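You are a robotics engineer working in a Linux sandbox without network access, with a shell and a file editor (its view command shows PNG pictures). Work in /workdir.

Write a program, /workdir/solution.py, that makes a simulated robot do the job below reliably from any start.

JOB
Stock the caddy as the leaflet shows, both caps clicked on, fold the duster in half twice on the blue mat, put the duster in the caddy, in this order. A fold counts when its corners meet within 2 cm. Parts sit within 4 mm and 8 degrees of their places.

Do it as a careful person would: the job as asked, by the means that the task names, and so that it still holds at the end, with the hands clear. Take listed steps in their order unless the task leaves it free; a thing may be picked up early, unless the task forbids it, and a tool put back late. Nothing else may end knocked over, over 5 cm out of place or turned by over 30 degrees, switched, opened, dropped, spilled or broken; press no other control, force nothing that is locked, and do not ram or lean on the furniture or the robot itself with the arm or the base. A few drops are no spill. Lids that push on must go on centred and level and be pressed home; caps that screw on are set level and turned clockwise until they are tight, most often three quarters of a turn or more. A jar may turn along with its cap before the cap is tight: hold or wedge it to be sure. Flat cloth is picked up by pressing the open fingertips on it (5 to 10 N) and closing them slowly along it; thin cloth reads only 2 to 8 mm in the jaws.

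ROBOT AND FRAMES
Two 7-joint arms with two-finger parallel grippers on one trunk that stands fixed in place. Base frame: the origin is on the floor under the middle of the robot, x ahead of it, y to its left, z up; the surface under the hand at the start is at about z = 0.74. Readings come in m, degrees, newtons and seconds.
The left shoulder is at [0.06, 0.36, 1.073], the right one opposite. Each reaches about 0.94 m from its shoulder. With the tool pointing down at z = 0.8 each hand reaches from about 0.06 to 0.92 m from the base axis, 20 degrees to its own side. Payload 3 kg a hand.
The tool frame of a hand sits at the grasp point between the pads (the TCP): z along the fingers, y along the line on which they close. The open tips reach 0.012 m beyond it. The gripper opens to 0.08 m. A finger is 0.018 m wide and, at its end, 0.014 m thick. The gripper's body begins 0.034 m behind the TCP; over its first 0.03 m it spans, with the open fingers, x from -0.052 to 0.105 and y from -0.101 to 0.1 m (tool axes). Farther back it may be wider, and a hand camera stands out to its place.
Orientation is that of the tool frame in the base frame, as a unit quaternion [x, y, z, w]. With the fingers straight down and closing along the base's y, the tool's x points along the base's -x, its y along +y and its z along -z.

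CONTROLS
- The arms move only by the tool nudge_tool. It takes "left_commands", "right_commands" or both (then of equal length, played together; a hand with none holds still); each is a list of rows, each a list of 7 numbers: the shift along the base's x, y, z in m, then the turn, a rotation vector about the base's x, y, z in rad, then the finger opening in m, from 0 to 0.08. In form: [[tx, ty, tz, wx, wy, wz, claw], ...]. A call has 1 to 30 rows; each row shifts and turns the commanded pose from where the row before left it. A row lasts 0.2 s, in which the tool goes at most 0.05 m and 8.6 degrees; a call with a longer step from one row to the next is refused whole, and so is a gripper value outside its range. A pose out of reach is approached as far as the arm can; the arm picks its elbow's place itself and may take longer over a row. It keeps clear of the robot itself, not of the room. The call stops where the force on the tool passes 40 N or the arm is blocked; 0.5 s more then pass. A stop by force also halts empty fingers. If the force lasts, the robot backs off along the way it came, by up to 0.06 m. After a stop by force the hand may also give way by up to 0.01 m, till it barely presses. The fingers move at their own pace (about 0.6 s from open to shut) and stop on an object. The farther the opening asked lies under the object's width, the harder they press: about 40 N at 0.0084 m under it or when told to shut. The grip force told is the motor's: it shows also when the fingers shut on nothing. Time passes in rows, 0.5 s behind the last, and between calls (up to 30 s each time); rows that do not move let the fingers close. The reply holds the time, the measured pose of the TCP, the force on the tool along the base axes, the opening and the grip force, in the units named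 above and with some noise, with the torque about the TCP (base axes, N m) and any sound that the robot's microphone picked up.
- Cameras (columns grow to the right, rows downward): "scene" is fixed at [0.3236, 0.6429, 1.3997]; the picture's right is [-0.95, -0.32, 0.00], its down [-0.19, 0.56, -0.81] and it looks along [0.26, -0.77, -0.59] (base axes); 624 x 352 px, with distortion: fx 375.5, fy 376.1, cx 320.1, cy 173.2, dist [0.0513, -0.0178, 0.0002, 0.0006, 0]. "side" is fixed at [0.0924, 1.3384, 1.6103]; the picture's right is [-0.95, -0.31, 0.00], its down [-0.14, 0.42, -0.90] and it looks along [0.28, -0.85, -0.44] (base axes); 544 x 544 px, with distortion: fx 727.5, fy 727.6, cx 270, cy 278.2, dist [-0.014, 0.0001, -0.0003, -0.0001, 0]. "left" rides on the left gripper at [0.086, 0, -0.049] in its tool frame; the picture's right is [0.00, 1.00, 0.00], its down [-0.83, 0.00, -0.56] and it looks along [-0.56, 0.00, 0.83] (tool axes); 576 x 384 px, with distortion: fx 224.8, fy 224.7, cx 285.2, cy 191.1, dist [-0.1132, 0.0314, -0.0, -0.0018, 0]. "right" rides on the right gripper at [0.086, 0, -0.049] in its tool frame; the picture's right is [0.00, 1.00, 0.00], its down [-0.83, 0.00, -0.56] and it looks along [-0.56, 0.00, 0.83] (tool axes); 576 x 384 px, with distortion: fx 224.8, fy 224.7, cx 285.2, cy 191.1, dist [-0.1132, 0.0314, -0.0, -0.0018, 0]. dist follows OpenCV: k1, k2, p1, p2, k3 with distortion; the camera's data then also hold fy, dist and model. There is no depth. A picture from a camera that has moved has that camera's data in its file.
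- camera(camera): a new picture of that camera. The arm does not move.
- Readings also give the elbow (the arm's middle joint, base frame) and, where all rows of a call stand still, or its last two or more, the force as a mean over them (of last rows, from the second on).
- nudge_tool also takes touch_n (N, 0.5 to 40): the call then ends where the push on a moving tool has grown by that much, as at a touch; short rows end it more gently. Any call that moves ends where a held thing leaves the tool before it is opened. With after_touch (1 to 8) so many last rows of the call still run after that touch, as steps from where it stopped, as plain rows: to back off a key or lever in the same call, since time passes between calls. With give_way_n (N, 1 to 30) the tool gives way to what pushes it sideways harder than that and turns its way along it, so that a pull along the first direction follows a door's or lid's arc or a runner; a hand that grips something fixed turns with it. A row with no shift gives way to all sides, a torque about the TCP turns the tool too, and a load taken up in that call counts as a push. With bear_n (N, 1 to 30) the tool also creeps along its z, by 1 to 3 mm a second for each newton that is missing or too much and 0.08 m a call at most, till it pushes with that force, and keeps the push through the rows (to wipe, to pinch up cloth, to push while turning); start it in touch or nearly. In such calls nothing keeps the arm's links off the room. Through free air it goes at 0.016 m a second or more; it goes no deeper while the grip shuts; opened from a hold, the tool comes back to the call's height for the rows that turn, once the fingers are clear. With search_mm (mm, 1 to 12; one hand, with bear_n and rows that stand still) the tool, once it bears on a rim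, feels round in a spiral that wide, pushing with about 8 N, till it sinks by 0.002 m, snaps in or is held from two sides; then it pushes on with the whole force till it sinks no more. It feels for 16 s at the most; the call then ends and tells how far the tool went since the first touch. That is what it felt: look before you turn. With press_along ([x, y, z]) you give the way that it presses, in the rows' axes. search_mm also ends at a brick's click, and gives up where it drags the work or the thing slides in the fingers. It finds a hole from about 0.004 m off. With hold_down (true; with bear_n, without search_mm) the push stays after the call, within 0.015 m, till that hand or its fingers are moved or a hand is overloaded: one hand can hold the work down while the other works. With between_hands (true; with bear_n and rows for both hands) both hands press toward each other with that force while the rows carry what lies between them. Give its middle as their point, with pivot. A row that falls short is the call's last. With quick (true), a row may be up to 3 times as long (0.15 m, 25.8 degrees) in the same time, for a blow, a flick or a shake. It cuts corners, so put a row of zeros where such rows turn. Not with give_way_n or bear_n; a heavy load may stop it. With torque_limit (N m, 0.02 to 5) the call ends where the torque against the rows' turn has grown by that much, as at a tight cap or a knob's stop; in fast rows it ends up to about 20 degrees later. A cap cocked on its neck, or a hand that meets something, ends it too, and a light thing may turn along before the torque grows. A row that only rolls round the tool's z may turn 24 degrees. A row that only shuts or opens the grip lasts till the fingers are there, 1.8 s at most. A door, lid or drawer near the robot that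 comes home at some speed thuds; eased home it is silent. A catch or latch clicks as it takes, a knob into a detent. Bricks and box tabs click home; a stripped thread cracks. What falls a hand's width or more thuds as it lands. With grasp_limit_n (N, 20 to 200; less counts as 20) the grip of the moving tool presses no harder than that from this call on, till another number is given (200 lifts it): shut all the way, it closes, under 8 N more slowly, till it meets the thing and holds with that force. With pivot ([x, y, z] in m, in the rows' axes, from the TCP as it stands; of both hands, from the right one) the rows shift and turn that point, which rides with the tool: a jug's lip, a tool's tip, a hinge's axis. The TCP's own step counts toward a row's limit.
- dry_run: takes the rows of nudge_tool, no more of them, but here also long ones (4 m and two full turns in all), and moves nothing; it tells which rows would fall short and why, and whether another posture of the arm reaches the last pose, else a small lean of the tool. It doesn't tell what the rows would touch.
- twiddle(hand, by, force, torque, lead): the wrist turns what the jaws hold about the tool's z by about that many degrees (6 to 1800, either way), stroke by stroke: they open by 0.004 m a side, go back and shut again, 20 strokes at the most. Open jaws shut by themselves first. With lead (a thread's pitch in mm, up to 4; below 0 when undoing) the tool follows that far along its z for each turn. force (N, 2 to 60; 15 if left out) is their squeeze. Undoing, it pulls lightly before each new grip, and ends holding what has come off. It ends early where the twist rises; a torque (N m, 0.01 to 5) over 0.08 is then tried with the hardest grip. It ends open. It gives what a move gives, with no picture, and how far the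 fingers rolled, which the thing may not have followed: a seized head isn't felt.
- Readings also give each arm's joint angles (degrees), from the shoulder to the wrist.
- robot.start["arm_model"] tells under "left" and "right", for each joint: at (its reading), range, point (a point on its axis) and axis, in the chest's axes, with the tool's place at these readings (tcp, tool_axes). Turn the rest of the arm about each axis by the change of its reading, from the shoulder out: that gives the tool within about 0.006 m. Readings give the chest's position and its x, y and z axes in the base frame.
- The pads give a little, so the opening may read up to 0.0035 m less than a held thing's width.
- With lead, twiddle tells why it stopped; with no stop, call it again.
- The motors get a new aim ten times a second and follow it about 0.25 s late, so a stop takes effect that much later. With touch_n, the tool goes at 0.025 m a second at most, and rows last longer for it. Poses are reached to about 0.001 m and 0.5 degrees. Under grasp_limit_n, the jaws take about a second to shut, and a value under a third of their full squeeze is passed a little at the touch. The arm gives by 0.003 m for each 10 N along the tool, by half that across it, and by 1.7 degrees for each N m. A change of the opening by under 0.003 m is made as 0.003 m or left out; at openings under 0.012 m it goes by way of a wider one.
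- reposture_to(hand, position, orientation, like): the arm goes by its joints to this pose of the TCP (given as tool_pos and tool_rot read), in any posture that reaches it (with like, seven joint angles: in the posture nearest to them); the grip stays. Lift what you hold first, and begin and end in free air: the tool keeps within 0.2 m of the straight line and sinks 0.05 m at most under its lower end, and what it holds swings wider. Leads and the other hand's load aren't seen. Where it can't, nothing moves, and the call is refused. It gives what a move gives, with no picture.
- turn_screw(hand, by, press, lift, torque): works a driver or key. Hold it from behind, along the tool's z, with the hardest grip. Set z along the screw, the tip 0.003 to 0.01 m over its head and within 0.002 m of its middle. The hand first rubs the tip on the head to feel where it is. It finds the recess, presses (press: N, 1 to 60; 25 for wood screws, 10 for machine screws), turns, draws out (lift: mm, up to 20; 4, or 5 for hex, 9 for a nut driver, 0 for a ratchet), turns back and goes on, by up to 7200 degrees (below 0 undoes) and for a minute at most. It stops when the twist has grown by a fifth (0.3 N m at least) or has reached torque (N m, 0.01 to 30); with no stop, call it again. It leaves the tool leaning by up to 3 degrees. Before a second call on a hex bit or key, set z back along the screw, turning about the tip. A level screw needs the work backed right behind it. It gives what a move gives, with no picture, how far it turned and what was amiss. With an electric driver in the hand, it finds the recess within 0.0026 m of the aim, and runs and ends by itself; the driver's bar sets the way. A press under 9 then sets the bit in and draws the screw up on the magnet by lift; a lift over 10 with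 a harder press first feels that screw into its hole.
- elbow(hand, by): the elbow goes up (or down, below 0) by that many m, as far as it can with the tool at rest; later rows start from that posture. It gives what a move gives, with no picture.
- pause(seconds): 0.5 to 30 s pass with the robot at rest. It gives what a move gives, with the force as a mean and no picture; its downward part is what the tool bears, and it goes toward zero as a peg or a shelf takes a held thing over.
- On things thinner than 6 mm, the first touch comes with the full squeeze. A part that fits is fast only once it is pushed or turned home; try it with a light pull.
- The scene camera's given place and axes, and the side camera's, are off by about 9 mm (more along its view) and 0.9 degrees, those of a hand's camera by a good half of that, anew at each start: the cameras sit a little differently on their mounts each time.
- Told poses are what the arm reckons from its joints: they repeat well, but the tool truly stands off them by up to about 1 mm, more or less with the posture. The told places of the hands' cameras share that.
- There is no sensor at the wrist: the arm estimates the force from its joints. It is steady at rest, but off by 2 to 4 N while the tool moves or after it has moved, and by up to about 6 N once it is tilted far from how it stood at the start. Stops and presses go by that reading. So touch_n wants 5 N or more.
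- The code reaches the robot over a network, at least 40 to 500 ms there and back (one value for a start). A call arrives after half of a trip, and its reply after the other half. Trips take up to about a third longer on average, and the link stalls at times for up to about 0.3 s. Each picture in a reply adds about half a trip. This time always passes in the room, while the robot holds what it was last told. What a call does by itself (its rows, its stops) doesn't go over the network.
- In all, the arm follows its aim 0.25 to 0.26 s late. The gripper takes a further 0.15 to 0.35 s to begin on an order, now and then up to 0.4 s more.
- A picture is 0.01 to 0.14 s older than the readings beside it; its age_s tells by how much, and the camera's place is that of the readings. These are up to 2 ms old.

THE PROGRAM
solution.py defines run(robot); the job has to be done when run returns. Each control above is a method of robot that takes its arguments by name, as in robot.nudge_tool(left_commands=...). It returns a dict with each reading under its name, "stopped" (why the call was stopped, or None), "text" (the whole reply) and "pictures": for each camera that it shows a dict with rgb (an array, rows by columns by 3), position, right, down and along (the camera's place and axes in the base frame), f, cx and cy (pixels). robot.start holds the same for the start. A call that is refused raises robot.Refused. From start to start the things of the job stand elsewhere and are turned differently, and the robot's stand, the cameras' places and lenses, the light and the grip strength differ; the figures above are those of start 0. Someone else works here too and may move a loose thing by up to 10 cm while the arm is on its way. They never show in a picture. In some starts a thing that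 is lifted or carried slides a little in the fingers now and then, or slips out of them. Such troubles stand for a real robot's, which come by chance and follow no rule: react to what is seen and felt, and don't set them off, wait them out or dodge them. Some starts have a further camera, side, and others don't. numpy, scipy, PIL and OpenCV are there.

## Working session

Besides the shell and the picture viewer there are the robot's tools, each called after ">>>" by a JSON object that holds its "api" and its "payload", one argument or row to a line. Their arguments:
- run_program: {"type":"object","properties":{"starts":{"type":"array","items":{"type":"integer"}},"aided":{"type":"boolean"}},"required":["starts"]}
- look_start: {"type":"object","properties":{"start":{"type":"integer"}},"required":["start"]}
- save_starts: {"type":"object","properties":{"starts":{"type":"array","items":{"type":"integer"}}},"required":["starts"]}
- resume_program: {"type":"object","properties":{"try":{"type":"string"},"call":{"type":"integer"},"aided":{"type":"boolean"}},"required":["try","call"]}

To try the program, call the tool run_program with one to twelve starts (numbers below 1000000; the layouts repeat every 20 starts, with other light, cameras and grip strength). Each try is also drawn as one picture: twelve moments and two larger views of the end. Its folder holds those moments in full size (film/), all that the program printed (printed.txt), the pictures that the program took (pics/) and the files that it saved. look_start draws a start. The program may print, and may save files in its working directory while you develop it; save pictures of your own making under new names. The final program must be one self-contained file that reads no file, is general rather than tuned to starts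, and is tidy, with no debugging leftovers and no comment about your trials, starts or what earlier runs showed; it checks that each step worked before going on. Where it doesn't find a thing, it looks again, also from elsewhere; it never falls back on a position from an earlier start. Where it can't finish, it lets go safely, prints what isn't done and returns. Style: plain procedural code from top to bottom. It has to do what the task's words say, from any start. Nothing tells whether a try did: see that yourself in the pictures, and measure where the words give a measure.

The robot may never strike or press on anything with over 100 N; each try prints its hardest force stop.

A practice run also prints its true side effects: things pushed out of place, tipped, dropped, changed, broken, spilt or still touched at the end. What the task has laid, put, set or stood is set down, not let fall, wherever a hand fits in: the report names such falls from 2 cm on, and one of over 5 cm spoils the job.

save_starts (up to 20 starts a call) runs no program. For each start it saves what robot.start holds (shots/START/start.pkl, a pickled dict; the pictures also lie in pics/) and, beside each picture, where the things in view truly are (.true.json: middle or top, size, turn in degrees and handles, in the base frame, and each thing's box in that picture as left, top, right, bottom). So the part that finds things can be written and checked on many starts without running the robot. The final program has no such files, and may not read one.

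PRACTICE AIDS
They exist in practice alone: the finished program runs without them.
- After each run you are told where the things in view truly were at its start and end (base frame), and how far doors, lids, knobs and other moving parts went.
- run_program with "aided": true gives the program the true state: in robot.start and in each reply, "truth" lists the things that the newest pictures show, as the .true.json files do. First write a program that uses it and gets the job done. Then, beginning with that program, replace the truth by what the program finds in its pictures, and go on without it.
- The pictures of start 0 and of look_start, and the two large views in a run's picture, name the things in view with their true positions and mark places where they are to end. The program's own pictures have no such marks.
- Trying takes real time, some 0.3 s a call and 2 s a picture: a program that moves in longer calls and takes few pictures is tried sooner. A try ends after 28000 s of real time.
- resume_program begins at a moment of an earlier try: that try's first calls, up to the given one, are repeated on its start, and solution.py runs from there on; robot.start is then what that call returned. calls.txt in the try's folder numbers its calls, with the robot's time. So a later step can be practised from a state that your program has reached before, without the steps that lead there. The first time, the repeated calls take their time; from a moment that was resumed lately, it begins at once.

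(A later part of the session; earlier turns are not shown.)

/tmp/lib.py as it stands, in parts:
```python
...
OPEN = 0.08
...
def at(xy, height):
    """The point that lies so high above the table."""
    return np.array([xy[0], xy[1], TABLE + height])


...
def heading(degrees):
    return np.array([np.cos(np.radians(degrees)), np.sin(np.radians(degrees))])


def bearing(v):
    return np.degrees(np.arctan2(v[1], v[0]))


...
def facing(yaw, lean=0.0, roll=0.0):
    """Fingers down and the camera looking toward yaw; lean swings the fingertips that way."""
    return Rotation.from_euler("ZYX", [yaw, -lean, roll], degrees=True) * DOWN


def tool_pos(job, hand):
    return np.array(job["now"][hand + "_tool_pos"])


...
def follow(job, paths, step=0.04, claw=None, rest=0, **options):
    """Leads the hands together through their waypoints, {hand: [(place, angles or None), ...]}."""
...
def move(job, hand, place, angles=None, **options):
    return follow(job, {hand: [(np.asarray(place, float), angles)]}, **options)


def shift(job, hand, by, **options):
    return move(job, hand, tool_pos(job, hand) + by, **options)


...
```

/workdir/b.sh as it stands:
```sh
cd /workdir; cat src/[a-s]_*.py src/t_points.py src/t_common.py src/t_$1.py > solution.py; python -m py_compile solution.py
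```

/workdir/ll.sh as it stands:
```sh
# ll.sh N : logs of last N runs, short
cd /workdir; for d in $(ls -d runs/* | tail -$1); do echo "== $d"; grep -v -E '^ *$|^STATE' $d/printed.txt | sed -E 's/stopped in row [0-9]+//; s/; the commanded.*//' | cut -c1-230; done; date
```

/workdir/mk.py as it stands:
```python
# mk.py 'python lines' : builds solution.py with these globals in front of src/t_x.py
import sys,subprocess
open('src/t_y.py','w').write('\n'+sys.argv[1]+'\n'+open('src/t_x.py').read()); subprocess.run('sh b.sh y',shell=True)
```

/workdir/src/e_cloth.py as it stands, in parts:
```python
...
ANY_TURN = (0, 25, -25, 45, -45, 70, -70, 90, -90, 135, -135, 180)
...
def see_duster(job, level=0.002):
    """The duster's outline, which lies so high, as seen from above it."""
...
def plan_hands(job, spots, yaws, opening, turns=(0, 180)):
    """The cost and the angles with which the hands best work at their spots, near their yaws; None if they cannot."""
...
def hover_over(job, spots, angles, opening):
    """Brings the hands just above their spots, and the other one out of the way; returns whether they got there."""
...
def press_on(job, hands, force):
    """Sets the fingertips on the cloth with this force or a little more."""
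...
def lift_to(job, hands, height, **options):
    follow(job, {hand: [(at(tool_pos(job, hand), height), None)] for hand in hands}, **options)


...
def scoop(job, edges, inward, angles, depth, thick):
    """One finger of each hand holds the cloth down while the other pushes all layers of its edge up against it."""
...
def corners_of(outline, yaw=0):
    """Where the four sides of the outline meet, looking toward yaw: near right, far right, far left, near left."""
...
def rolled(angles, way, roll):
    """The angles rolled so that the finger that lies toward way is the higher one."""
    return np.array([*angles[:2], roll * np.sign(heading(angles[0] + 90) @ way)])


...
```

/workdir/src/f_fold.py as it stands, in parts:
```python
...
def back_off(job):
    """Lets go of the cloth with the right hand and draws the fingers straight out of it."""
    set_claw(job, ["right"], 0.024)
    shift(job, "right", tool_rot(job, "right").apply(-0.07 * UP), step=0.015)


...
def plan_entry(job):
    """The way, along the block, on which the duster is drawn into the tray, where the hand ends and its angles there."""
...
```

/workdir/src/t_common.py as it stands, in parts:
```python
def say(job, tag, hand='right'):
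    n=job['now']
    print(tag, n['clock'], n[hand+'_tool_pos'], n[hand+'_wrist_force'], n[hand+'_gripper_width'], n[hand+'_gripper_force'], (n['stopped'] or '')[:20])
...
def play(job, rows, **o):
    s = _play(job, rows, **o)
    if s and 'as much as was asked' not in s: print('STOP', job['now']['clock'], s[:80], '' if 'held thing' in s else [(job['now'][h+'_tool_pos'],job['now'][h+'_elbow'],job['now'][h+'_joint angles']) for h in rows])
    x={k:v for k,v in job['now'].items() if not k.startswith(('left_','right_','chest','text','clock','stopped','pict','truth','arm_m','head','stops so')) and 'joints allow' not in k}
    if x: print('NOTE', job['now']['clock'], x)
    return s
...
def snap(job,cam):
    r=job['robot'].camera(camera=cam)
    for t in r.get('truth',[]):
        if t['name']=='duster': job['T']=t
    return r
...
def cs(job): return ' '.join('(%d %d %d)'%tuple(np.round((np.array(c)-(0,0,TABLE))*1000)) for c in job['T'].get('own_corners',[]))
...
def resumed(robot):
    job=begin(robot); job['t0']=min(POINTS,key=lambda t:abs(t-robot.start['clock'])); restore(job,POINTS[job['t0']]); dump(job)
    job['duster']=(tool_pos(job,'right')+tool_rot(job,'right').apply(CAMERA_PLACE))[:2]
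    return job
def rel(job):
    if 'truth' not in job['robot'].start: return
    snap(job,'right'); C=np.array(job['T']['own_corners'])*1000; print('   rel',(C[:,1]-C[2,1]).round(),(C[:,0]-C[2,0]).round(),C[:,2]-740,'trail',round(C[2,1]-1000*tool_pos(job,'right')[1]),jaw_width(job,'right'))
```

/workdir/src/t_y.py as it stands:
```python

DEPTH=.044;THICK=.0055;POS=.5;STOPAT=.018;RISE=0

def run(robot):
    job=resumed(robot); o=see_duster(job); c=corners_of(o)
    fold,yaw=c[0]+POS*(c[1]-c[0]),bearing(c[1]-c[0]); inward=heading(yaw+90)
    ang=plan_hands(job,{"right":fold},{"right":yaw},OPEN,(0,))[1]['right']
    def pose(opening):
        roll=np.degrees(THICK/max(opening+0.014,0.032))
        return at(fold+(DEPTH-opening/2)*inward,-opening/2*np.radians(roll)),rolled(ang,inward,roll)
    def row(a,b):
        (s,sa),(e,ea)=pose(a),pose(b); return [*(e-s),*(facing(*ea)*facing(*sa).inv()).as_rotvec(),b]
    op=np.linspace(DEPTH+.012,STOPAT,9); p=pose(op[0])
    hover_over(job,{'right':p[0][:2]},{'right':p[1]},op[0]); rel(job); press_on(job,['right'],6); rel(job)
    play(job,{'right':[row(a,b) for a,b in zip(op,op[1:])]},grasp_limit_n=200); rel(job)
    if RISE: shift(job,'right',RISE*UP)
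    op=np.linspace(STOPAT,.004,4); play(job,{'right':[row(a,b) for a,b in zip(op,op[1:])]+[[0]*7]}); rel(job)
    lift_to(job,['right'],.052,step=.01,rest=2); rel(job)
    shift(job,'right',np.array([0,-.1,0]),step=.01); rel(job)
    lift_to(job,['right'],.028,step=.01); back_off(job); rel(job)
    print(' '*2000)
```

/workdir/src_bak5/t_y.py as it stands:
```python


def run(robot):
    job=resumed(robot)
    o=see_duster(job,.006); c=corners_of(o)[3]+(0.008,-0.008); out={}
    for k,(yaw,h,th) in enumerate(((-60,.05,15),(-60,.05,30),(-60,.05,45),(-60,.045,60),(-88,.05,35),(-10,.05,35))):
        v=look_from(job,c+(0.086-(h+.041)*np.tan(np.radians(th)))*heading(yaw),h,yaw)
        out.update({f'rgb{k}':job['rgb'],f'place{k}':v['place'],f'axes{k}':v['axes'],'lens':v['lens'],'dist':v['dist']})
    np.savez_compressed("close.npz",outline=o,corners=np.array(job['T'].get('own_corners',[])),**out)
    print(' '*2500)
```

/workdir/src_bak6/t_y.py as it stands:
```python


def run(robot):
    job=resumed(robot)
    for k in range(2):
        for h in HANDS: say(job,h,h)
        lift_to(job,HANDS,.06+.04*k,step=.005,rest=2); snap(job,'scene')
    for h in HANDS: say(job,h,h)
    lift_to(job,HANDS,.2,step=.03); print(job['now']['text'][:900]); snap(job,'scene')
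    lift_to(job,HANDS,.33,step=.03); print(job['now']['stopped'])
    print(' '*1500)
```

```bash
cd /workdir; ls runs | sed -n '/^057/,/^062/p' | tr '\n' ' '; for d in runs/058* runs/060* runs/061*; do echo == $d; grep -v -E '^ *$|^STATE' $d/printed.txt | cut -c1-200 | tail -14; done
```

```text
057_start24 057_start25 057_start38 057_start41 057_start51 057_start56 057_start57 057_start90 058_start24 059_start32 060_start24 061_start32 062_start0 == runs/058_start24
right_tool_pos: [0.4423, -0.0966, 0.7541]
right_tool_rot: [-0.705, 0.709, 0.002, 0.001]
right_wrist_force: [0.0, 2.1, 2.9]
right_ft_torque: [-0.28, 0.0, -0.06]
right_gripper_width: 0.0438
right_gripper_force: 0.1
right_joint angles: [44.6, 26.9, -7.1, 141.0, 16.3, 12.7, -67.4]
right_elbow: [0.2209, -0.2161, 1.3181]
left joints allow a turn about the tool's z of: [200.0, -210.0]
right joints allow a turn about the tool's z of: [220.0, -200.0]
chest position: [-0.0002, 0.0001, 1.073]
chest axes: [[1.0, 0.0, 0.0002], [0.0, 1.0, 0.0], [-0.0002, 0.0, 1.0]]
stops so far: 8, the hardest at 40 N
445.9 [(np.float64(26.0), np.float64(38.9), [-2.0, -0.0, 1.0]), (np.float64(25.9), np.float64(39.3), [1.0, 3.0, -1.0])] 
== runs/060_start24
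SEE 1 411.2 0.97 0.754 (315 157 13) (308 -112 1) (580 -123 1) (584 151 2) Q [[310 -113] [580 -120] [580 151] [313 159]] [270. 272. 268. 272.] []
STOP 428.8 stopped in row 2 (left hand): the force on the tool passed its limit at 40 N (th [([0.4421, 0.1353, 0.7541], [0.2508, 0.276, 1.3241], [21.2, 25.2, 6.3, 144.7, -15.3, 10.7, -48.2])]
  took 434.7 7 {'l': 0.0023, 'r': 0.0023} [1, 3]
SEE 2 458.4 0.51 0.756 (418 162 15) (410 -113 1) (415 -121 3) (413 156 1) Q [[405 -118] [542 -115] [548 159] [413 163]] [137. 273. 135. 281.] [9, 7]
  took 483.0 13 {'r': 0.0029} [7]
   rel [-4. 13.  0. -6.] [-18.  -3.   0. -17.] [9. 3. 9. 1.] trail -8 0.0238
SEE 3 504.5 0.27 0.763 (411 156 9) (426 173 3) (429 160 9) (412 154 1) Q [[409 27] [546 22] [553 160] [410 176]] [137. 138. 144. 150.] [22, 18, 13, 2, 23, 18]
   rel [ -7.  10.   0. -10.] [-15.  -1.   0. -14.] [9. 1. 5. 1.] trail 24 0.08
SEE 4 529.2 0.27 0.761 (407 159 9) (421 176 1) (422 166 5) (408 156 1) Q [[406 31] [542 26] [551 163] [406 181]] [136. 137. 146. 150.] [22, 16, 10, 3, 23, 17]
  entry (np.float64(0.033400000000000006), array([ 0.00192614, -0.99999814]), array([ 0.34588202, -0.43204655]), array([  0.11036, -20.     ,  -6.     ]))
  took 549.5 13 {'r': 0.0081} [7]
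  C 564.4 (264 -322 14) (276 -314 10) (275 -324 10) (264 -326 5) [[345, -433, 31]]
   rel [ 1. 10.  0. -3.] [-11.   1.   0. -11.] [14. 10. 10.  5.] trail 103 0.0241
SEE 5 575.5 0.27 0.767 (264 -322 14) (276 -313 10) (275 -323 10) (264 -326 5) Q [[270 -459] [405 -453] [408 -319] [260 -307]] [135. 135. 148. 152.] [15, 11, 10, 4, 17, 11]
== runs/061_start32
SEE 1 510.7 0.26 0.769 (478 -313 6) (469 -331 8) (481 -316 5) (471 -325 7) Q [[472 -459] [610 -451] [610 -319] [467 -310]] [138. 132. 143. 149.] [20, 4, 19, 13, 6, 13]
```

```bash
cd /workdir && cat src/b_vision.py | head -90; grep -n "^def \|^[A-Z_]* = " src/c_things.py
```

```text
# ---------------------------------------------------------------- pictures

CAMERA_PLACE = np.array([0.086, 0.0, -0.0487])   # of a hand's camera, in the tool frame
CAMERA_TURN = Rotation.from_euler("ZYX", [90, 0, -34.23], degrees=True)

# log(red / green) and log(blue / green) of each colour, and how far each may stray
TINTS = {
    "blue": (-0.25, 0.20, 0.08, 0.08), "grey": (0.02, -0.05, 0.10, 0.12),
    "teal": (-0.48, 0.08, 0.17, 0.09), "lilac": (-0.14, 0.19, 0.06, 0.09),
    "green": (-0.70, -0.43, 0.27, 0.18), "red": (1.05, 0.08, 0.45, 0.22),
    "orange": (0.68, -0.90, 0.22, 0.40),
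}


def make_view(job, camera, picture):
    """A picture with its camera's place and its colours balanced on the blue mat."""
    rgb = picture["rgb"].astype(np.float32)
    logs = np.log(cv2.GaussianBlur(rgb, (0, 0), 1.0) + 4)
    tint = logs[..., ::2] - logs[..., 1:2]
    light = logs.mean(axis=2)
    bluish = (tint[..., 0] < -0.12) & (tint[..., 1] > 0.08)
    if bluish.mean() > 0.04:
        job["balance"][camera] = (np.median(tint[bluish], axis=0) - TINTS["blue"][:2], np.median(light[bluish]))
    cast, mat_light = job["balance"].get(camera, (0.0, np.median(light)))
    tint = (tint - cast).astype(np.float32)
    light = light - mat_light
    masks = {name: 1 / (1 + (((tint[..., 0] - a) / da) ** 2 + ((tint[..., 1] - b) / db) ** 2) ** 2)
             for name, (a, b, da, db) in TINTS.items()}
    masks["white"] = masks["grey"] * np.clip((light + 0.45) / 0.4, 0, 1)
    masks["dark"] = masks["grey"] * np.clip(-light / 0.25, 0, 1)
    masks["yellow"] = (np.clip((-0.3 - tint[..., 1]) / 0.2, 0, 1) * (tint[..., 0] > -0.05)
                       * (tint[..., 0] < 0.05 - 0.3 * tint[..., 1]))
    masks["black"] = np.clip((-0.35 - light) / 0.3, 0, 1) * (np.abs(tint - (0.1, -0.05)).max(axis=2) < 0.22)
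    masks["edge"] = cv2.GaussianBlur(np.minimum(ndimage.gaussian_gradient_magnitude(light, 1.0) / 0.03, 1), (0, 0), 1.5)
    told = {"place": np.array(picture["position"], float),
            "axes": np.array([picture["right"], picture["down"], picture["along"]], float)}
    lens = np.array([[picture["f"], 0, picture["cx"]], [0, picture.get("fy", picture["f"]), picture["cy"]], [0, 0, 1]])
    view = {"told": told, "lens": lens, "dist": np.array(picture.get("dist", np.zeros(5)), float),
            "smooth": cv2.GaussianBlur(rgb, (0, 0), 0.7), "tint": tint, "light": light, "masks": masks}
    view = mounted(view, job["mount"][camera])
    masks["seen"] = clear_of_fingers(job, camera, view)
    return view


def mounted(view, mount):
    """The view with its camera shifted (mm) and turned (degrees) on its mount."""
    told = view["told"]
    return {**view, "place": told["place"] + mount[:3] / 1000 @ told["axes"],
            "axes": Rotation.from_rotvec(mount[3:], degrees=True).as_matrix() @ told["axes"]}


def clear_of_fingers(job, hand, view):
    """1 where the hand's own fingers are not in its camera's way."""
    clear = np.ones(view["light"].shape, np.float32)
    half = jaw_width(job, hand) / 2
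    for side in (-1, 1):
        finger = [(x, side * (half + y), z) for x in (-0.011, 0.011)
                  for y, z in ((-0.001, 0.014), (0.016, 0.014), (0.03, -0.04), (-0.001, -0.04))]
        outline = project(view, tool_pos(job, hand) + tool_rot(job, hand).apply(finger))
        cv2.fillConvexPoly(clear, cv2.convexHull(outline.astype(np.int32)), 0)
    return clear


def look(job, hand):
    """A new view of the hand's camera, whose place also tells where the tool has come to rest."""
    picture = job["robot"].camera(camera=hand)["pictures"][hand]
    turn = Rotation.from_matrix(np.array([picture["right"], picture["down"], picture["along"]], float).T) * CAMERA_TURN.inv()
    job["now"] = {**job["now"], hand + "_tool_pos": picture["position"] - turn.apply(CAMERA_PLACE), hand + "_tool_rot": turn.as_quat()}
    return make_view(job, hand, picture)


def project(view, points):
    """The pixels of points; those behind or far beside the camera land outside the picture."""
    local = (points - view["place"]) @ view["axes"].T
    depth = np.maximum(local[..., 2], 1e-4)
    x, y = np.clip(local[..., 0] / depth, -3, 3), np.clip(local[..., 1] / depth, -3, 3)
    k1, k2, p1, p2, k3 = view["dist"]
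    rr = x * x + y * y
    gain = 1 + rr * (k1 + rr * (k2 + rr * k3))
    lens = view["lens"]
    return np.stack([lens[0, 0] * (x * gain + 2 * p1 * x * y + p2 * (rr + 2 * x * x)) + lens[0, 2],
                     lens[1, 1] * (y * gain + 2 * p2 * x * y + p1 * (rr + 2 * y * y)) + lens[1, 2]], axis=-1)


def sample(image, pixels):
    """The image's values at a two-dimensional array of pixels, 0 outside it."""
    pixels = pixels.astype(np.float32)
    return np.concatenate([cv2.remap(image, pixels[i:i + 30000], None, cv2.INTER_LINEAR)
5:MAT_SIZE = np.array([0.692, 0.717])
6:LEAFLET_HALF = 0.21
7:LEAFLET_RISE = np.array([0.134, 0.0, 0.265])     # from the foot of the board to its top
10:BLOCK_HALF = (0.032, 0.092)
11:BLOCK_TOP = 0.024
12:FLOOR = 0.004
13:TRAY_MIDDLE = -0.124
14:HOLES = [(0.066, 0.0168), (0.015, 0.0138), (-0.031, 0.0108), (-0.072, 0.0098)]     # y and radius
18:PARTS = {
47:def find_mat(views, rough=None):
61:def on_mat(job, points):
67:def mat_point(job, ahead, left):
71:def in_caddy(job, points):
77:def over_caddy(job, points):
81:def board_points(across, up):
85:def find_leaflet(job, views):
98:def find_caddy(views, middle, span):
112:def hidden_by_parts(job, view, points, but=None):
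126:def hull_of(name, foot, axis):
133:def past_others(job, view, name):
143:def caddy_outline(view, pose):
162:def unhidden(job, outline, but=None):
168:def match_holes(view, rough):
175:def fit_caddy(job, view, pose):
181:def calibrate(job, views, rough):
197:def part_pattern(name):
207:def rate_part(views, name, feet, axes):
223:def part_outline(view, name, foot, axis):
251:def fit_part(job, views, name, pose_of, starts, spread, above=0.0):
264:def find_standing(job, views, name, middle, span):
```

```bash
cd /workdir && cp -r src src_bak7 && cat > src/t_x.py <<'EOF'

def run(robot):
    job=resumed(robot); o=see_duster(job); c=corners_of(o)
    fold,yaw=c[0]+POS*(c[1]-c[0]),bearing(c[1]-c[0]); inward=heading(yaw+90)
    ang=plan_hands(job,{"right":fold},{"right":yaw},OPEN,(0,))[1]['right']
    def pose(opening):
        roll=np.degrees(THICK/max(opening+0.014,0.032))
        return at(fold+(DEPTH-opening/2)*inward,-opening/2*np.radians(roll)),rolled(ang,inward,roll)
    def row(a,b):
        (s,sa),(e,ea)=pose(a),pose(b); return [*(e-s),*(facing(*ea)*facing(*sa).inv()).as_rotvec(),b]
    op=np.linspace(DEPTH+.012,STOPAT,9); p=pose(op[0])
    hover_over(job,{'right':p[0][:2]},{'right':p[1]},op[0]); press_on(job,['right'],6); rel(job)
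    play(job,{'right':[row(a,b) for a,b in zip(op,op[1:])]},grasp_limit_n=200)
    op=np.linspace(STOPAT,.004,4); play(job,{'right':[row(a,b) for a,b in zip(op,op[1:])]+[[0]*7]})
    lift_to(job,['right'],.052,step=.01,rest=2); rel(job)
    way,end,angles=plan_entry(job)
    start, start_angles = tool_pos(job, "right")[:2], ang
    lead = end - np.clip((end - start) @ way - 0.1, 0.17, 0.26) * way
    bend = lead + 0.4 * (start - lead) - 0.4 * max((start - lead) @ way, 0) * way
    follow(job,{'right':[(at(bend, 0.055), start_angles), (at(lead, H[0]), (start_angles + angles) / 2)]},step=.01); rel(job)
    for back,h in zip((.14,.1,.07,.04,0,0),H[1:]):
        move(job,'right',at(end-back*way,h),angles,step=.01); rel(job); snap(job,'scene')
    back_off(job); rel(job)
    print(' '*2000)
EOF
python mk.py "DEPTH=.044;THICK=.0055;POS=.5;STOPAT=.018;H=(.06,.063,.065,.062,.06,.045,.03)"
```

```text
(no output)
```

>>> {"api": "resume_program", "payload": {
  "try": "065_start27",
  "call": 237,
  "aided": true
}}

```text
start 27: the program ran to its end; ended at 627 s after 35 calls; force stops 0; side effects: none; picture: runs/067_start27/film.png
truly, at the start (base frame, m): screen spray middle [0.763, -0.359, 0.788], turned -55.0 degrees; swab tube middle [0.66, -0.232, 0.775], turned 79.0 degrees; dusting brush middle [0.809, -0.509, 0.777], turned 51.0 degrees; key cleaner middle [0.811, -0.426, 0.78], turned -109.0 degrees; spray cap middle [0.602, -0.262, 0.753], turned -36.0 degrees; tube cap middle [0.724, -0.271, 0.748], turned -45.0 degrees; duster middle [0.55, -0.064, 0.759], its own corners [[0.517, -0.094, 0.741], [0.597, -0.125, 0.741], [0.531, -0.134, 0.785], [0.576, 0.036, 0.741]], 18% lying open; blue mat top [0.747, -0.258, 0.74], turned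 -90.0 degrees; caddy top [0.542, -0.486, 0.744], turned -90.0 degrees; caddy middle [0.574, -0.486, 0.752], turned -90.0 degrees; postal box lid flap middle [0.602, 0.2, 0.741], turned to 0.0 degrees (shut 90.0, open 0.0); keyboard middle [0.29, -0.808, 1.044], turned -180.0 degrees; postal box lid middle [0.602, 0.297, 0.741], turned to 0.0 degrees (shut 90.0, open 0.0); postal box right lid wing middle [0.49, 0.294, 0.741], turned to 0.0 degrees (shut 90.0, open 0.0)
truly, at the end (base frame, m): screen spray middle [0.667, -0.419, 0.792], turned -61.0 degrees; swab tube middle [0.667, -0.47, 0.779], turned 72.0 degrees; dusting brush middle [0.667, -0.515, 0.781], turned 71.0 degrees; key cleaner middle [0.666, -0.558, 0.784], turned 147.0 degrees; spray cap middle [0.667, -0.419, 0.831], turned -43.0 degrees; tube cap middle [0.667, -0.47, 0.815], turned -41.0 degrees; duster middle [0.535, -0.477, 0.749], its own corners [[0.468, -0.404, 0.746], [0.464, -0.422, 0.748], [0.471, -0.416, 0.745], [0.468, -0.418, 0.747]], 27% lying open; blue mat top [0.747, -0.258, 0.74], turned -90.0 degrees; caddy top [0.542, -0.485, 0.744], turned -90.0 degrees; caddy middle [0.574, -0.485, 0.752], turned -90.0 degrees; postal box right back ear middle [0.48, 0.4, 0.741], turned to 0.0 degrees (shut 90.0, open 0.0); postal box right lid wing middle [0.49, 0.294, 0.741], turned to 0.0 degrees (shut 90.0, open 0.0); postal box right side middle [0.48, 0.507, 0.741], turned to 0.0 degrees (shut 90.0, open 0.0); postal box back wall middle [0.602, 0.399, 0.741], turned to -0.0 degrees (shut 90.0, open 0.0); postal box lid middle [0.602, 0.297, 0.741], turned to 0.0 degrees (shut 90.0, open 0.0); postal box middle [0.602, 0.507, 0.741], turned -180.0 degrees
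truly, parts that move: postal box lid flap turns from 90 (shut) to 0 (open) degrees: 0 at the start, 0 to 0 on the way, 0 at the end; postal box lid turns from 90 (shut) to 0 (open) degrees: 0 at the start, 0 to 0 on the way, 0 at the end; postal box right lid wing turns from 90 (shut) to 0 (open) degrees: 0 at the start, 0 to 0 on the way, 0 at the end; postal box right back ear turns from 90 (shut) to 0 (open) degrees: 0 at the start, 0 to 0 on the way, 0 at the end; postal box right side turns from 90 (shut) to 0 (open) degrees: 0 at the start, 0 to 0 on the way, 0 at the end; postal box back wall turns from 90 (shut) to 0 (open) degrees: -0 at the start, -0 to -0 on the way, -0 at the end; postal box right front ear turns from 90 (shut) to 0 (open) degrees: -0 at the start, -0 to -0 on the way, -0 at the end; postal box left lid wing turns from 90 (shut) to 0 (open) degrees: 0 at the start, 0 to 0 on the way, 0 at the end
-2.] [-3. -6.  0. -3.] [1. 4. 1. 2.] trail 93 0.0069
   rel [16. -1.  0. -1.] [-4. -6.  0. -3.] [1. 3. 1. 2.] trail 95 0.0069
   rel [15. -3.  0. -1.] [-4. -7.  0. -3.] [1. 5. 1. 2.] trail 100 0.0069
   rel [ 8. -3.  0. -1.] [-2. -6.  0. -3.] [36. 24. 22. 23.] trail 86 0.0069
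   rel [12. -6.  0. -2.] [-3. -6.  0. -3.] [7. 8. 5. 7.] trail 108 0.0069
   rel [12. -6.  0. -2.] [-3. -6.  0. -3.] [6. 8. 5. 7.] trail 108 0.0069
   rel [12. -6.  0. -2.] [-3. -7.  0. -3.] [6. 8. 5. 7.] trail 108 0.0238
```

```bash
cd /workdir && sh ll.sh 1
```

```text
== runs/067_start27
SEE 1 577.5 0.28 0.763 (485 77 1) (483 69 1) (491 55 1) (488 54 2) Q [[494 -71] [627 -68] [627 79] [477 73]] [133. 147. 150. 145.] [8, 22, 16, 23, 15, 3]
   rel [22. 14.  0. -1.] [-6. -8.  0. -3.] [1. 1. 1. 2.] trail 108 0.0557
   rel [17.  0.  0. -2.] [-4. -6.  0. -3.] [1. 4. 1. 2.] trail 100 0.0069
   rel [17.  0.  0. -2.] [-3. -6.  0. -3.] [1. 4. 1. 2.] trail 96 0.0069
   rel [17.  0.  0. -2.] [-3. -6.  0. -3.] [1. 4. 1. 2.] trail 93 0.0069
   rel [16. -1.  0. -1.] [-4. -6.  0. -3.] [1. 3. 1. 2.] trail 95 0.0069
   rel [15. -3.  0. -1.] [-4. -7.  0. -3.] [1. 5. 1. 2.] trail 100 0.0069
   rel [ 8. -3.  0. -1.] [-2. -6.  0. -3.] [36. 24. 22. 23.] trail 86 0.0069
   rel [12. -6.  0. -2.] [-3. -6.  0. -3.] [7. 8. 5. 7.] trail 108 0.0069
   rel [12. -6.  0. -2.] [-3. -6.  0. -3.] [6. 8. 5. 7.] trail 108 0.0069
   rel [12. -6.  0. -2.] [-3. -7.  0. -3.] [6. 8. 5. 7.] trail 108 0.0238
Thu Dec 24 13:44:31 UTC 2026
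```

```bash
cd /workdir && python - <<'EOF'
s=open('src/t_x.py').read()
s=s.replace("press_on(job,['right'],6); rel(job)","press_on(job,['right'],FORCE); say(job,'p')")
s=s.replace("grasp_limit_n=200)\n","grasp_limit_n=200); say(job,'a')\n")
s=s.replace("+[[0]*7]})\n","+[[0]*7]}); say(job,'b'); rel(job)\n")
s=s.replace(",step=.01); rel(job)\n    for back",",step=.01)\n    for back")
s=s.replace("""    for back,h in zip((.14,.1,.07,.04,0,0),H[1:]):
        move(job,'right',at(end-back*way,h),angles,step=.01); rel(job); snap(job,'scene')
""","""    follow(job,{'right':[(at(end-back*way,h),angles) for back,h in zip((.14,.1,.07,.04,0,0),H[1:])]},step=.01)
""")
s=s.replace("print(' '*2000)","print('.'+' '*2000+'.')")
open('src/t_x.py','w').write(s)
EOF
python mk.py "DEPTH=.044;THICK=.0025;FORCE=9;POS=.5;STOPAT=.018;H=(.06,.063,.065,.062,.06,.045,.03)"
```

```text
(no output)
```

>>> {"api": "resume_program", "payload": {
  "try": "065_start27",
  "call": 237,
  "aided": true
}}

```text
start 27: the program ran to its end; ended at 618 s after 19 calls; force stops 0; side effects: none; picture: runs/068_start27/film.png
truly, at the start (base frame, m): screen spray middle [0.763, -0.359, 0.788], turned -55.0 degrees; swab tube middle [0.66, -0.232, 0.775], turned 79.0 degrees; dusting brush middle [0.809, -0.509, 0.777], turned 51.0 degrees; key cleaner middle [0.811, -0.426, 0.78], turned -109.0 degrees; spray cap middle [0.602, -0.262, 0.753], turned -36.0 degrees; tube cap middle [0.724, -0.271, 0.748], turned -45.0 degrees; duster middle [0.55, -0.064, 0.759], its own corners [[0.517, -0.094, 0.741], [0.597, -0.125, 0.741], [0.531, -0.134, 0.785], [0.576, 0.036, 0.741]], 18% lying open; blue mat top [0.747, -0.258, 0.74], turned -90.0 degrees; caddy top [0.542,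 -0.486, 0.744], turned -90.0 degrees; caddy middle [0.574, -0.486, 0.752], turned -90.0 degrees; postal box lid flap middle [0.602, 0.2, 0.741], turned to 0.0 degrees (shut 90.0, open 0.0); keyboard middle [0.29, -0.808, 1.044], turned -180.0 degrees; postal box lid middle [0.602, 0.297, 0.741], turned to 0.0 degrees (shut 90.0, open 0.0); postal box right lid wing middle [0.49, 0.294, 0.741], turned to 0.0 degrees (shut 90.0, open 0.0)
truly, at the end (base frame, m): screen spray middle [0.667, -0.419, 0.792], turned -61.0 degrees; swab tube middle [0.667, -0.47, 0.779], turned 72.0 degrees; dusting brush middle [0.667, -0.515, 0.781], turned 71.0 degrees; key cleaner middle [0.666, -0.558, 0.784], turned 147.0 degrees; spray cap middle [0.667, -0.419, 0.831], turned -43.0 degrees; tube cap middle [0.667, -0.47, 0.815], turned -41.0 degrees; duster middle [0.54, -0.472, 0.75], its own corners [[0.484, -0.394, 0.763], [0.472, -0.416, 0.745], [0.484, -0.403, 0.745], [0.482, -0.404, 0.747]], 26% lying open; blue mat top [0.747, -0.258, 0.74], turned -90.0 degrees; caddy top [0.542, -0.485, 0.744], turned -90.0 degrees; caddy middle [0.574, -0.485, 0.752], turned -90.0 degrees; postal box right back ear middle [0.48, 0.4, 0.741], turned to 0.0 degrees (shut 90.0, open 0.0); postal box right lid wing middle [0.49, 0.294, 0.741], turned to 0.0 degrees (shut 90.0, open 0.0); postal box right side middle [0.48, 0.507, 0.741], turned to 0.0 degrees (shut 90.0, open 0.0); postal box back wall middle [0.602, 0.399, 0.741], turned to -0.0 degrees (shut 90.0, open 0.0); postal box lid middle [0.602, 0.297, 0.741], turned to 0.0 degrees (shut 90.0, open 0.0); postal box middle [0.602, 0.507, 0.741], turned -180.0 degrees
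truly, parts that move: postal box lid flap turns from 90 (shut) to 0 (open) degrees: 0 at the start, 0 to 0 on the way, 0 at the end; postal box lid turns from 90 (shut) to 0 (open) degrees: 0 at the start, 0 to 0 on the way, 0 at the end; postal box right lid wing turns from 90 (shut) to 0 (open) degrees: 0 at the start, 0 to 0 on the way, 0 at the end; postal box right back ear turns from 90 (shut) to 0 (open) degrees: 0 at the start, 0 to 0 on the way, 0 at the end; postal box right side turns from 90 (shut) to 0 (open) degrees: 0 at the start, 0 to 0 on the way, 0 at the end; postal box back wall turns from 90 (shut) to 0 (open) degrees: -0 at the start, -0 to -0 on the way, -0 at the end; postal box right front ear turns from 90 (shut) to 0 (open) degrees: -0 at the start, -0 to -0 on the way, -0 at the end; postal box left lid wing turns from 90 (shut) to 0 (open) degrees: 0 at the start, 0 to 0 on the way, 0 at the end
[627 -68] [627 79] [477 73]] [133. 147. 150. 145.] [8, 22, 16, 23, 15, 3]
p 593.4 [0.561, -0.0529, 0.7541] [-1.4, -2.2, 10.0] 0.0554 0.0 
a 595.8 [0.5618, -0.035, 0.7542] [0.7, -5.2, 9.9] 0.0182 1.2 
b 597.4 [0.5623, -0.0284, 0.7547] [0.9, -3.8, 12.1] 0.0106 24.0 
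   rel [23. 15.  0. -2.] [-7. -9.  0. -3.] [1. 1. 1. 2.] trail 80 0.0106
   rel [26. 17.  0. -2.] [-7. -8.  0. -3.] [1. 1. 1. 2.] trail 83 0.0098
   rel [  9. -13.   0.  -1.] [  0. -12.   0.  -2.] [23.  5.  5.  7.] trail 120 0.0238
.                                                                                                                                                                                                                                                                                                                                                                                                                                                                                                                                                                                                                                                                                                                                                                                                                                                                                                                                                                                                                                                                                                                                                                                                                                                                                                                                                                                                                                                                                                                                                                                                                                                                                                                                                                                                                                                                                                                                                                                                                                                                                .
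```

```bash
cd /workdir && sh ll.sh 1
```

```text
== runs/068_start27
SEE 1 577.5 0.28 0.763 (485 77 1) (483 69 1) (491 55 1) (488 54 2) Q [[494 -71] [627 -68] [627 79] [477 73]] [133. 147. 150. 145.] [8, 22, 16, 23, 15, 3]
p 593.4 [0.561, -0.0529, 0.7541] [-1.4, -2.2, 10.0] 0.0554 0.0 
a 595.8 [0.5618, -0.035, 0.7542] [0.7, -5.2, 9.9] 0.0182 1.2 
b 597.4 [0.5623, -0.0284, 0.7547] [0.9, -3.8, 12.1] 0.0106 24.0 
   rel [23. 15.  0. -2.] [-7. -9.  0. -3.] [1. 1. 1. 2.] trail 80 0.0106
   rel [26. 17.  0. -2.] [-7. -8.  0. -3.] [1. 1. 1. 2.] trail 83 0.0098
   rel [  9. -13.   0.  -1.] [  0. -12.   0.  -2.] [23.  5.  5.  7.] trail 120 0.0238
.                                                                                                                                                                                                                                     
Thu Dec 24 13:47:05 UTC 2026
```

```bash
cd /workdir
cat > src/t_x.py <<'EOF'

def drag(job,spot,by,force):
    plan=plan_hands(job,{'right':spot},{'right':0},0,ANY_TURN)
    hover_over(job,{'right':spot},plan[1],OP); press_on(job,['right'],force); say(job,'p')
    shift(job,'right',np.append(by,0),step=.003); say(job,'d'); lift_to(job,['right'],.07,step=.02); rel(job); print(cs(job))
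def run(robot):
    job=resumed(robot); o=see_duster(job); c=corners_of(o)
    fold,yaw=c[0]+POS*(c[1]-c[0]),bearing(c[1]-c[0]); inward=heading(yaw+90)
    ang=plan_hands(job,{"right":fold},{"right":yaw},OPEN,(0,))[1]
    scoop(job,{'right':fold},inward,ang,DEPTH,THICK); ang=ang['right']
    lift_to(job,['right'],.052,step=.01,rest=2); rel(job)
    way,end,angles=plan_entry(job); end=end+MORE*way
    start, start_angles = tool_pos(job, "right")[:2], ang
    lead = end - np.clip((end - start) @ way - 0.1, 0.17, 0.26) * way
    bend = lead + 0.4 * (start - lead) - 0.4 * max((start - lead) @ way, 0) * way
    follow(job,{'right':[(at(bend, 0.055), start_angles), (at(lead, H[0]), (start_angles + angles) / 2)]+[(at(end-back*way,h),angles) for back,h in zip((.14,.1,.07,.04,0,0),H[1:])]},step=.01)
    back_off(job); rel(job); print(cs(job))
    for k in range(2):
        c=corners_of(see_duster(job,.006)); drag(job,c[3]+(.04,-.05),np.array([0,.01]),3)
    see_duster(job,.006)
    print(' '*2000)
EOF
python mk.py "DEPTH=.026;THICK=.0025;POS=.5;MORE=.012;OP=0.;H=(.06,.063,.065,.062,.06,.045,.03)"
```

```text
(no output)
```

>>> {"api": "resume_program", "payload": {
  "try": "065_start27",
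  "call": 237,
  "aided": true
}}

```text
start 27: the program ran to its end; ended at 685 s after 41 calls; force stops 0; side effects: none; picture: runs/069_start27/film.png
truly, at the start (base frame, m): screen spray middle [0.763, -0.359, 0.788], turned -55.0 degrees; swab tube middle [0.66, -0.232, 0.775], turned 79.0 degrees; dusting brush middle [0.809, -0.509, 0.777], turned 51.0 degrees; key cleaner middle [0.811, -0.426, 0.78], turned -109.0 degrees; spray cap middle [0.602, -0.262, 0.753], turned -36.0 degrees; tube cap middle [0.724, -0.271, 0.748], turned -45.0 degrees; duster middle [0.55, -0.064, 0.759], its own corners [[0.517, -0.094, 0.741], [0.597, -0.125, 0.741], [0.531, -0.134, 0.785], [0.576, 0.036, 0.741]], 18% lying open; blue mat top [0.747, -0.258, 0.74], turned -90.0 degrees; caddy top [0.542, -0.486, 0.744], turned -90.0 degrees; caddy middle [0.574, -0.486, 0.752], turned -90.0 degrees; postal box lid flap middle [0.602, 0.2, 0.741], turned to 0.0 degrees (shut 90.0, open 0.0); keyboard middle [0.29, -0.808, 1.044], turned -180.0 degrees; postal box lid middle [0.602, 0.297, 0.741], turned to 0.0 degrees (shut 90.0, open 0.0); postal box right lid wing middle [0.49, 0.294, 0.741], turned to 0.0 degrees (shut 90.0, open 0.0)
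truly, at the end (base frame, m): screen spray middle [0.667, -0.419, 0.792], turned -61.0 degrees; swab tube middle [0.667, -0.47, 0.779], turned 72.0 degrees; dusting brush middle [0.667, -0.515, 0.781], turned 71.0 degrees; key cleaner middle [0.666, -0.558, 0.784], turned 147.0 degrees; spray cap middle [0.667, -0.419, 0.831], turned -43.0 degrees; tube cap middle [0.667, -0.47, 0.815], turned -41.0 degrees; duster middle [0.535, -0.477, 0.749], its own corners [[0.463, -0.406, 0.745], [0.466, -0.406, 0.747], [0.476, -0.418, 0.745], [0.474, -0.422, 0.746]], 28% lying open; blue mat top [0.747, -0.258, 0.74], turned -90.0 degrees; caddy top [0.542, -0.485, 0.744], turned -90.0 degrees; postal box right back ear middle [0.48, 0.4, 0.741], turned to 0.0 degrees (shut 90.0, open 0.0); postal box right lid wing middle [0.49, 0.294, 0.741], turned to 0.0 degrees (shut 90.0, open 0.0); postal box right side middle [0.48, 0.507, 0.741], turned to 0.0 degrees (shut 90.0, open 0.0); postal box back wall middle [0.602, 0.399, 0.741], turned to -0.0 degrees (shut 90.0, open 0.0); postal box lid middle [0.602, 0.297, 0.741], turned to 0.0 degrees (shut 90.0, open 0.0); caddy middle [0.574, -0.485, 0.752], turned -90.0 degrees; postal box middle [0.602, 0.507, 0.741], turned -180.0 degrees
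truly, parts that move: postal box lid flap turns from 90 (shut) to 0 (open) degrees: 0 at the start, 0 to 0 on the way, 0 at the end; postal box lid turns from 90 (shut) to 0 (open) degrees: 0 at the start, 0 to 0 on the way, 0 at the end; postal box right lid wing turns from 90 (shut) to 0 (open) degrees: 0 at the start, 0 to 0 on the way, 0 at the end; postal box right back ear turns from 90 (shut) to 0 (open) degrees: 0 at the start, 0 to 0 on the way, 0 at the end; postal box right side turns from 90 (shut) to 0 (open) degrees: 0 at the start, 0 to 0 on the way, 0 at the end; postal box back wall turns from 90 (shut) to 0 (open) degrees: -0 at the start, -0 to -0 on the way, -0 at the end; postal box right front ear turns from 90 (shut) to 0 (open) degrees: -0 at the start, -0 to -0 on the way, -0 at the end
552] [605 -549] [615 -404] [458 -413]] [133. 145. 157. 140.] [3, 13, 11, 14, 12, 5]
p 674.0 [0.4989, -0.4624, 0.7605] [0.0, 0.1, 4.5] 0.0 20.6 
d 675.6 [0.4986, -0.4537, 0.7607] [1.0, -1.4, 3.5] 0.0 21.0 
   rel [12. 12.  0. -4.] [-13. -10.   0.  -2.] [5. 7. 5. 6.] trail 34 0.0
(463 -406 5) (466 -406 7) (476 -418 5) (474 -422 6)
SEE 4 684.3 0.28 0.766 (463 -406 5) (466 -406 7) (476 -418 5) (474 -422 6) Q [[470 -545] [605 -547] [615 -392] [459 -410]] [136. 156. 157. 135.] [3, 17, 15, 19, 17, 4]
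```

```bash
cd /workdir && sh ll.sh 1
```

```text
== runs/069_start27
SEE 1 577.5 0.28 0.763 (485 77 1) (483 69 1) (491 55 1) (488 54 2) Q [[494 -71] [627 -68] [627 79] [477 73]] [133. 147. 150. 145.] [8, 22, 16, 23, 15, 3]
  took 603.0 13 {'r': 0.0029} [9]
   rel [19.  7.  0. -3.] [-7. -9.  0. -2.] [1. 1. 1. 2.] trail 98 0.0029
   rel [ 5. -4.  0. -6.] [-11. -13.   0.  -3.] [6. 7. 5. 8.] trail 115 0.0239
(465 -414 6) (463 -423 7) (476 -419 5) (473 -425 8)
SEE 2 636.9 0.26 0.772 (465 -414 6) (463 -423 7) (476 -419 5) (473 -425 8) Q [[477 -555] [605 -550] [614 -406] [452 -416]] [128. 144. 162. 141.] [9, 12, 13, 13, 10, 6]
p 650.3 [0.4923, -0.4655, 0.7608] [-1.2, -0.7, 4.7] 0.0 20.6 
d 651.9 [0.4921, -0.4571, 0.7607] [0.0, -2.5, 3.9] 0.0 20.9 
   rel [ 7.  4.  0. -5.] [-11. -11.   0.  -3.] [5. 7. 5. 7.] trail 38 0.0
(465 -411 5) (465 -414 7) (476 -418 5) (473 -423 7)
SEE 3 660.6 0.27 0.767 (465 -411 5) (465 -414 7) (476 -418 5) (473 -423 7) Q [[471 -552] [605 -549] [615 -404] [458 -413]] [133. 145. 157. 140.] [3, 13, 11, 14, 12, 5]
p 674.0 [0.4989, -0.4624, 0.7605] [0.0, 0.1, 4.5] 0.0 20.6 
d 675.6 [0.4986, -0.4537, 0.7607] [1.0, -1.4, 3.5] 0.0 21.0 
   rel [12. 12.  0. -4.] [-13. -10.   0.  -2.] [5. 7. 5. 6.] trail 34 0.0
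(463 -406 5) (466 -406 7) (476 -418 5) (474 -422 6)
SEE 4 684.3 0.28 0.766 (463 -406 5) (466 -406 7) (476 -418 5) (474 -422 6) Q [[470 -545] [605 -547] [615 -392] [459 -410]] [136. 156. 157. 135.] [3, 17, 15, 19, 17, 4]
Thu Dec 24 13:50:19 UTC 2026
```

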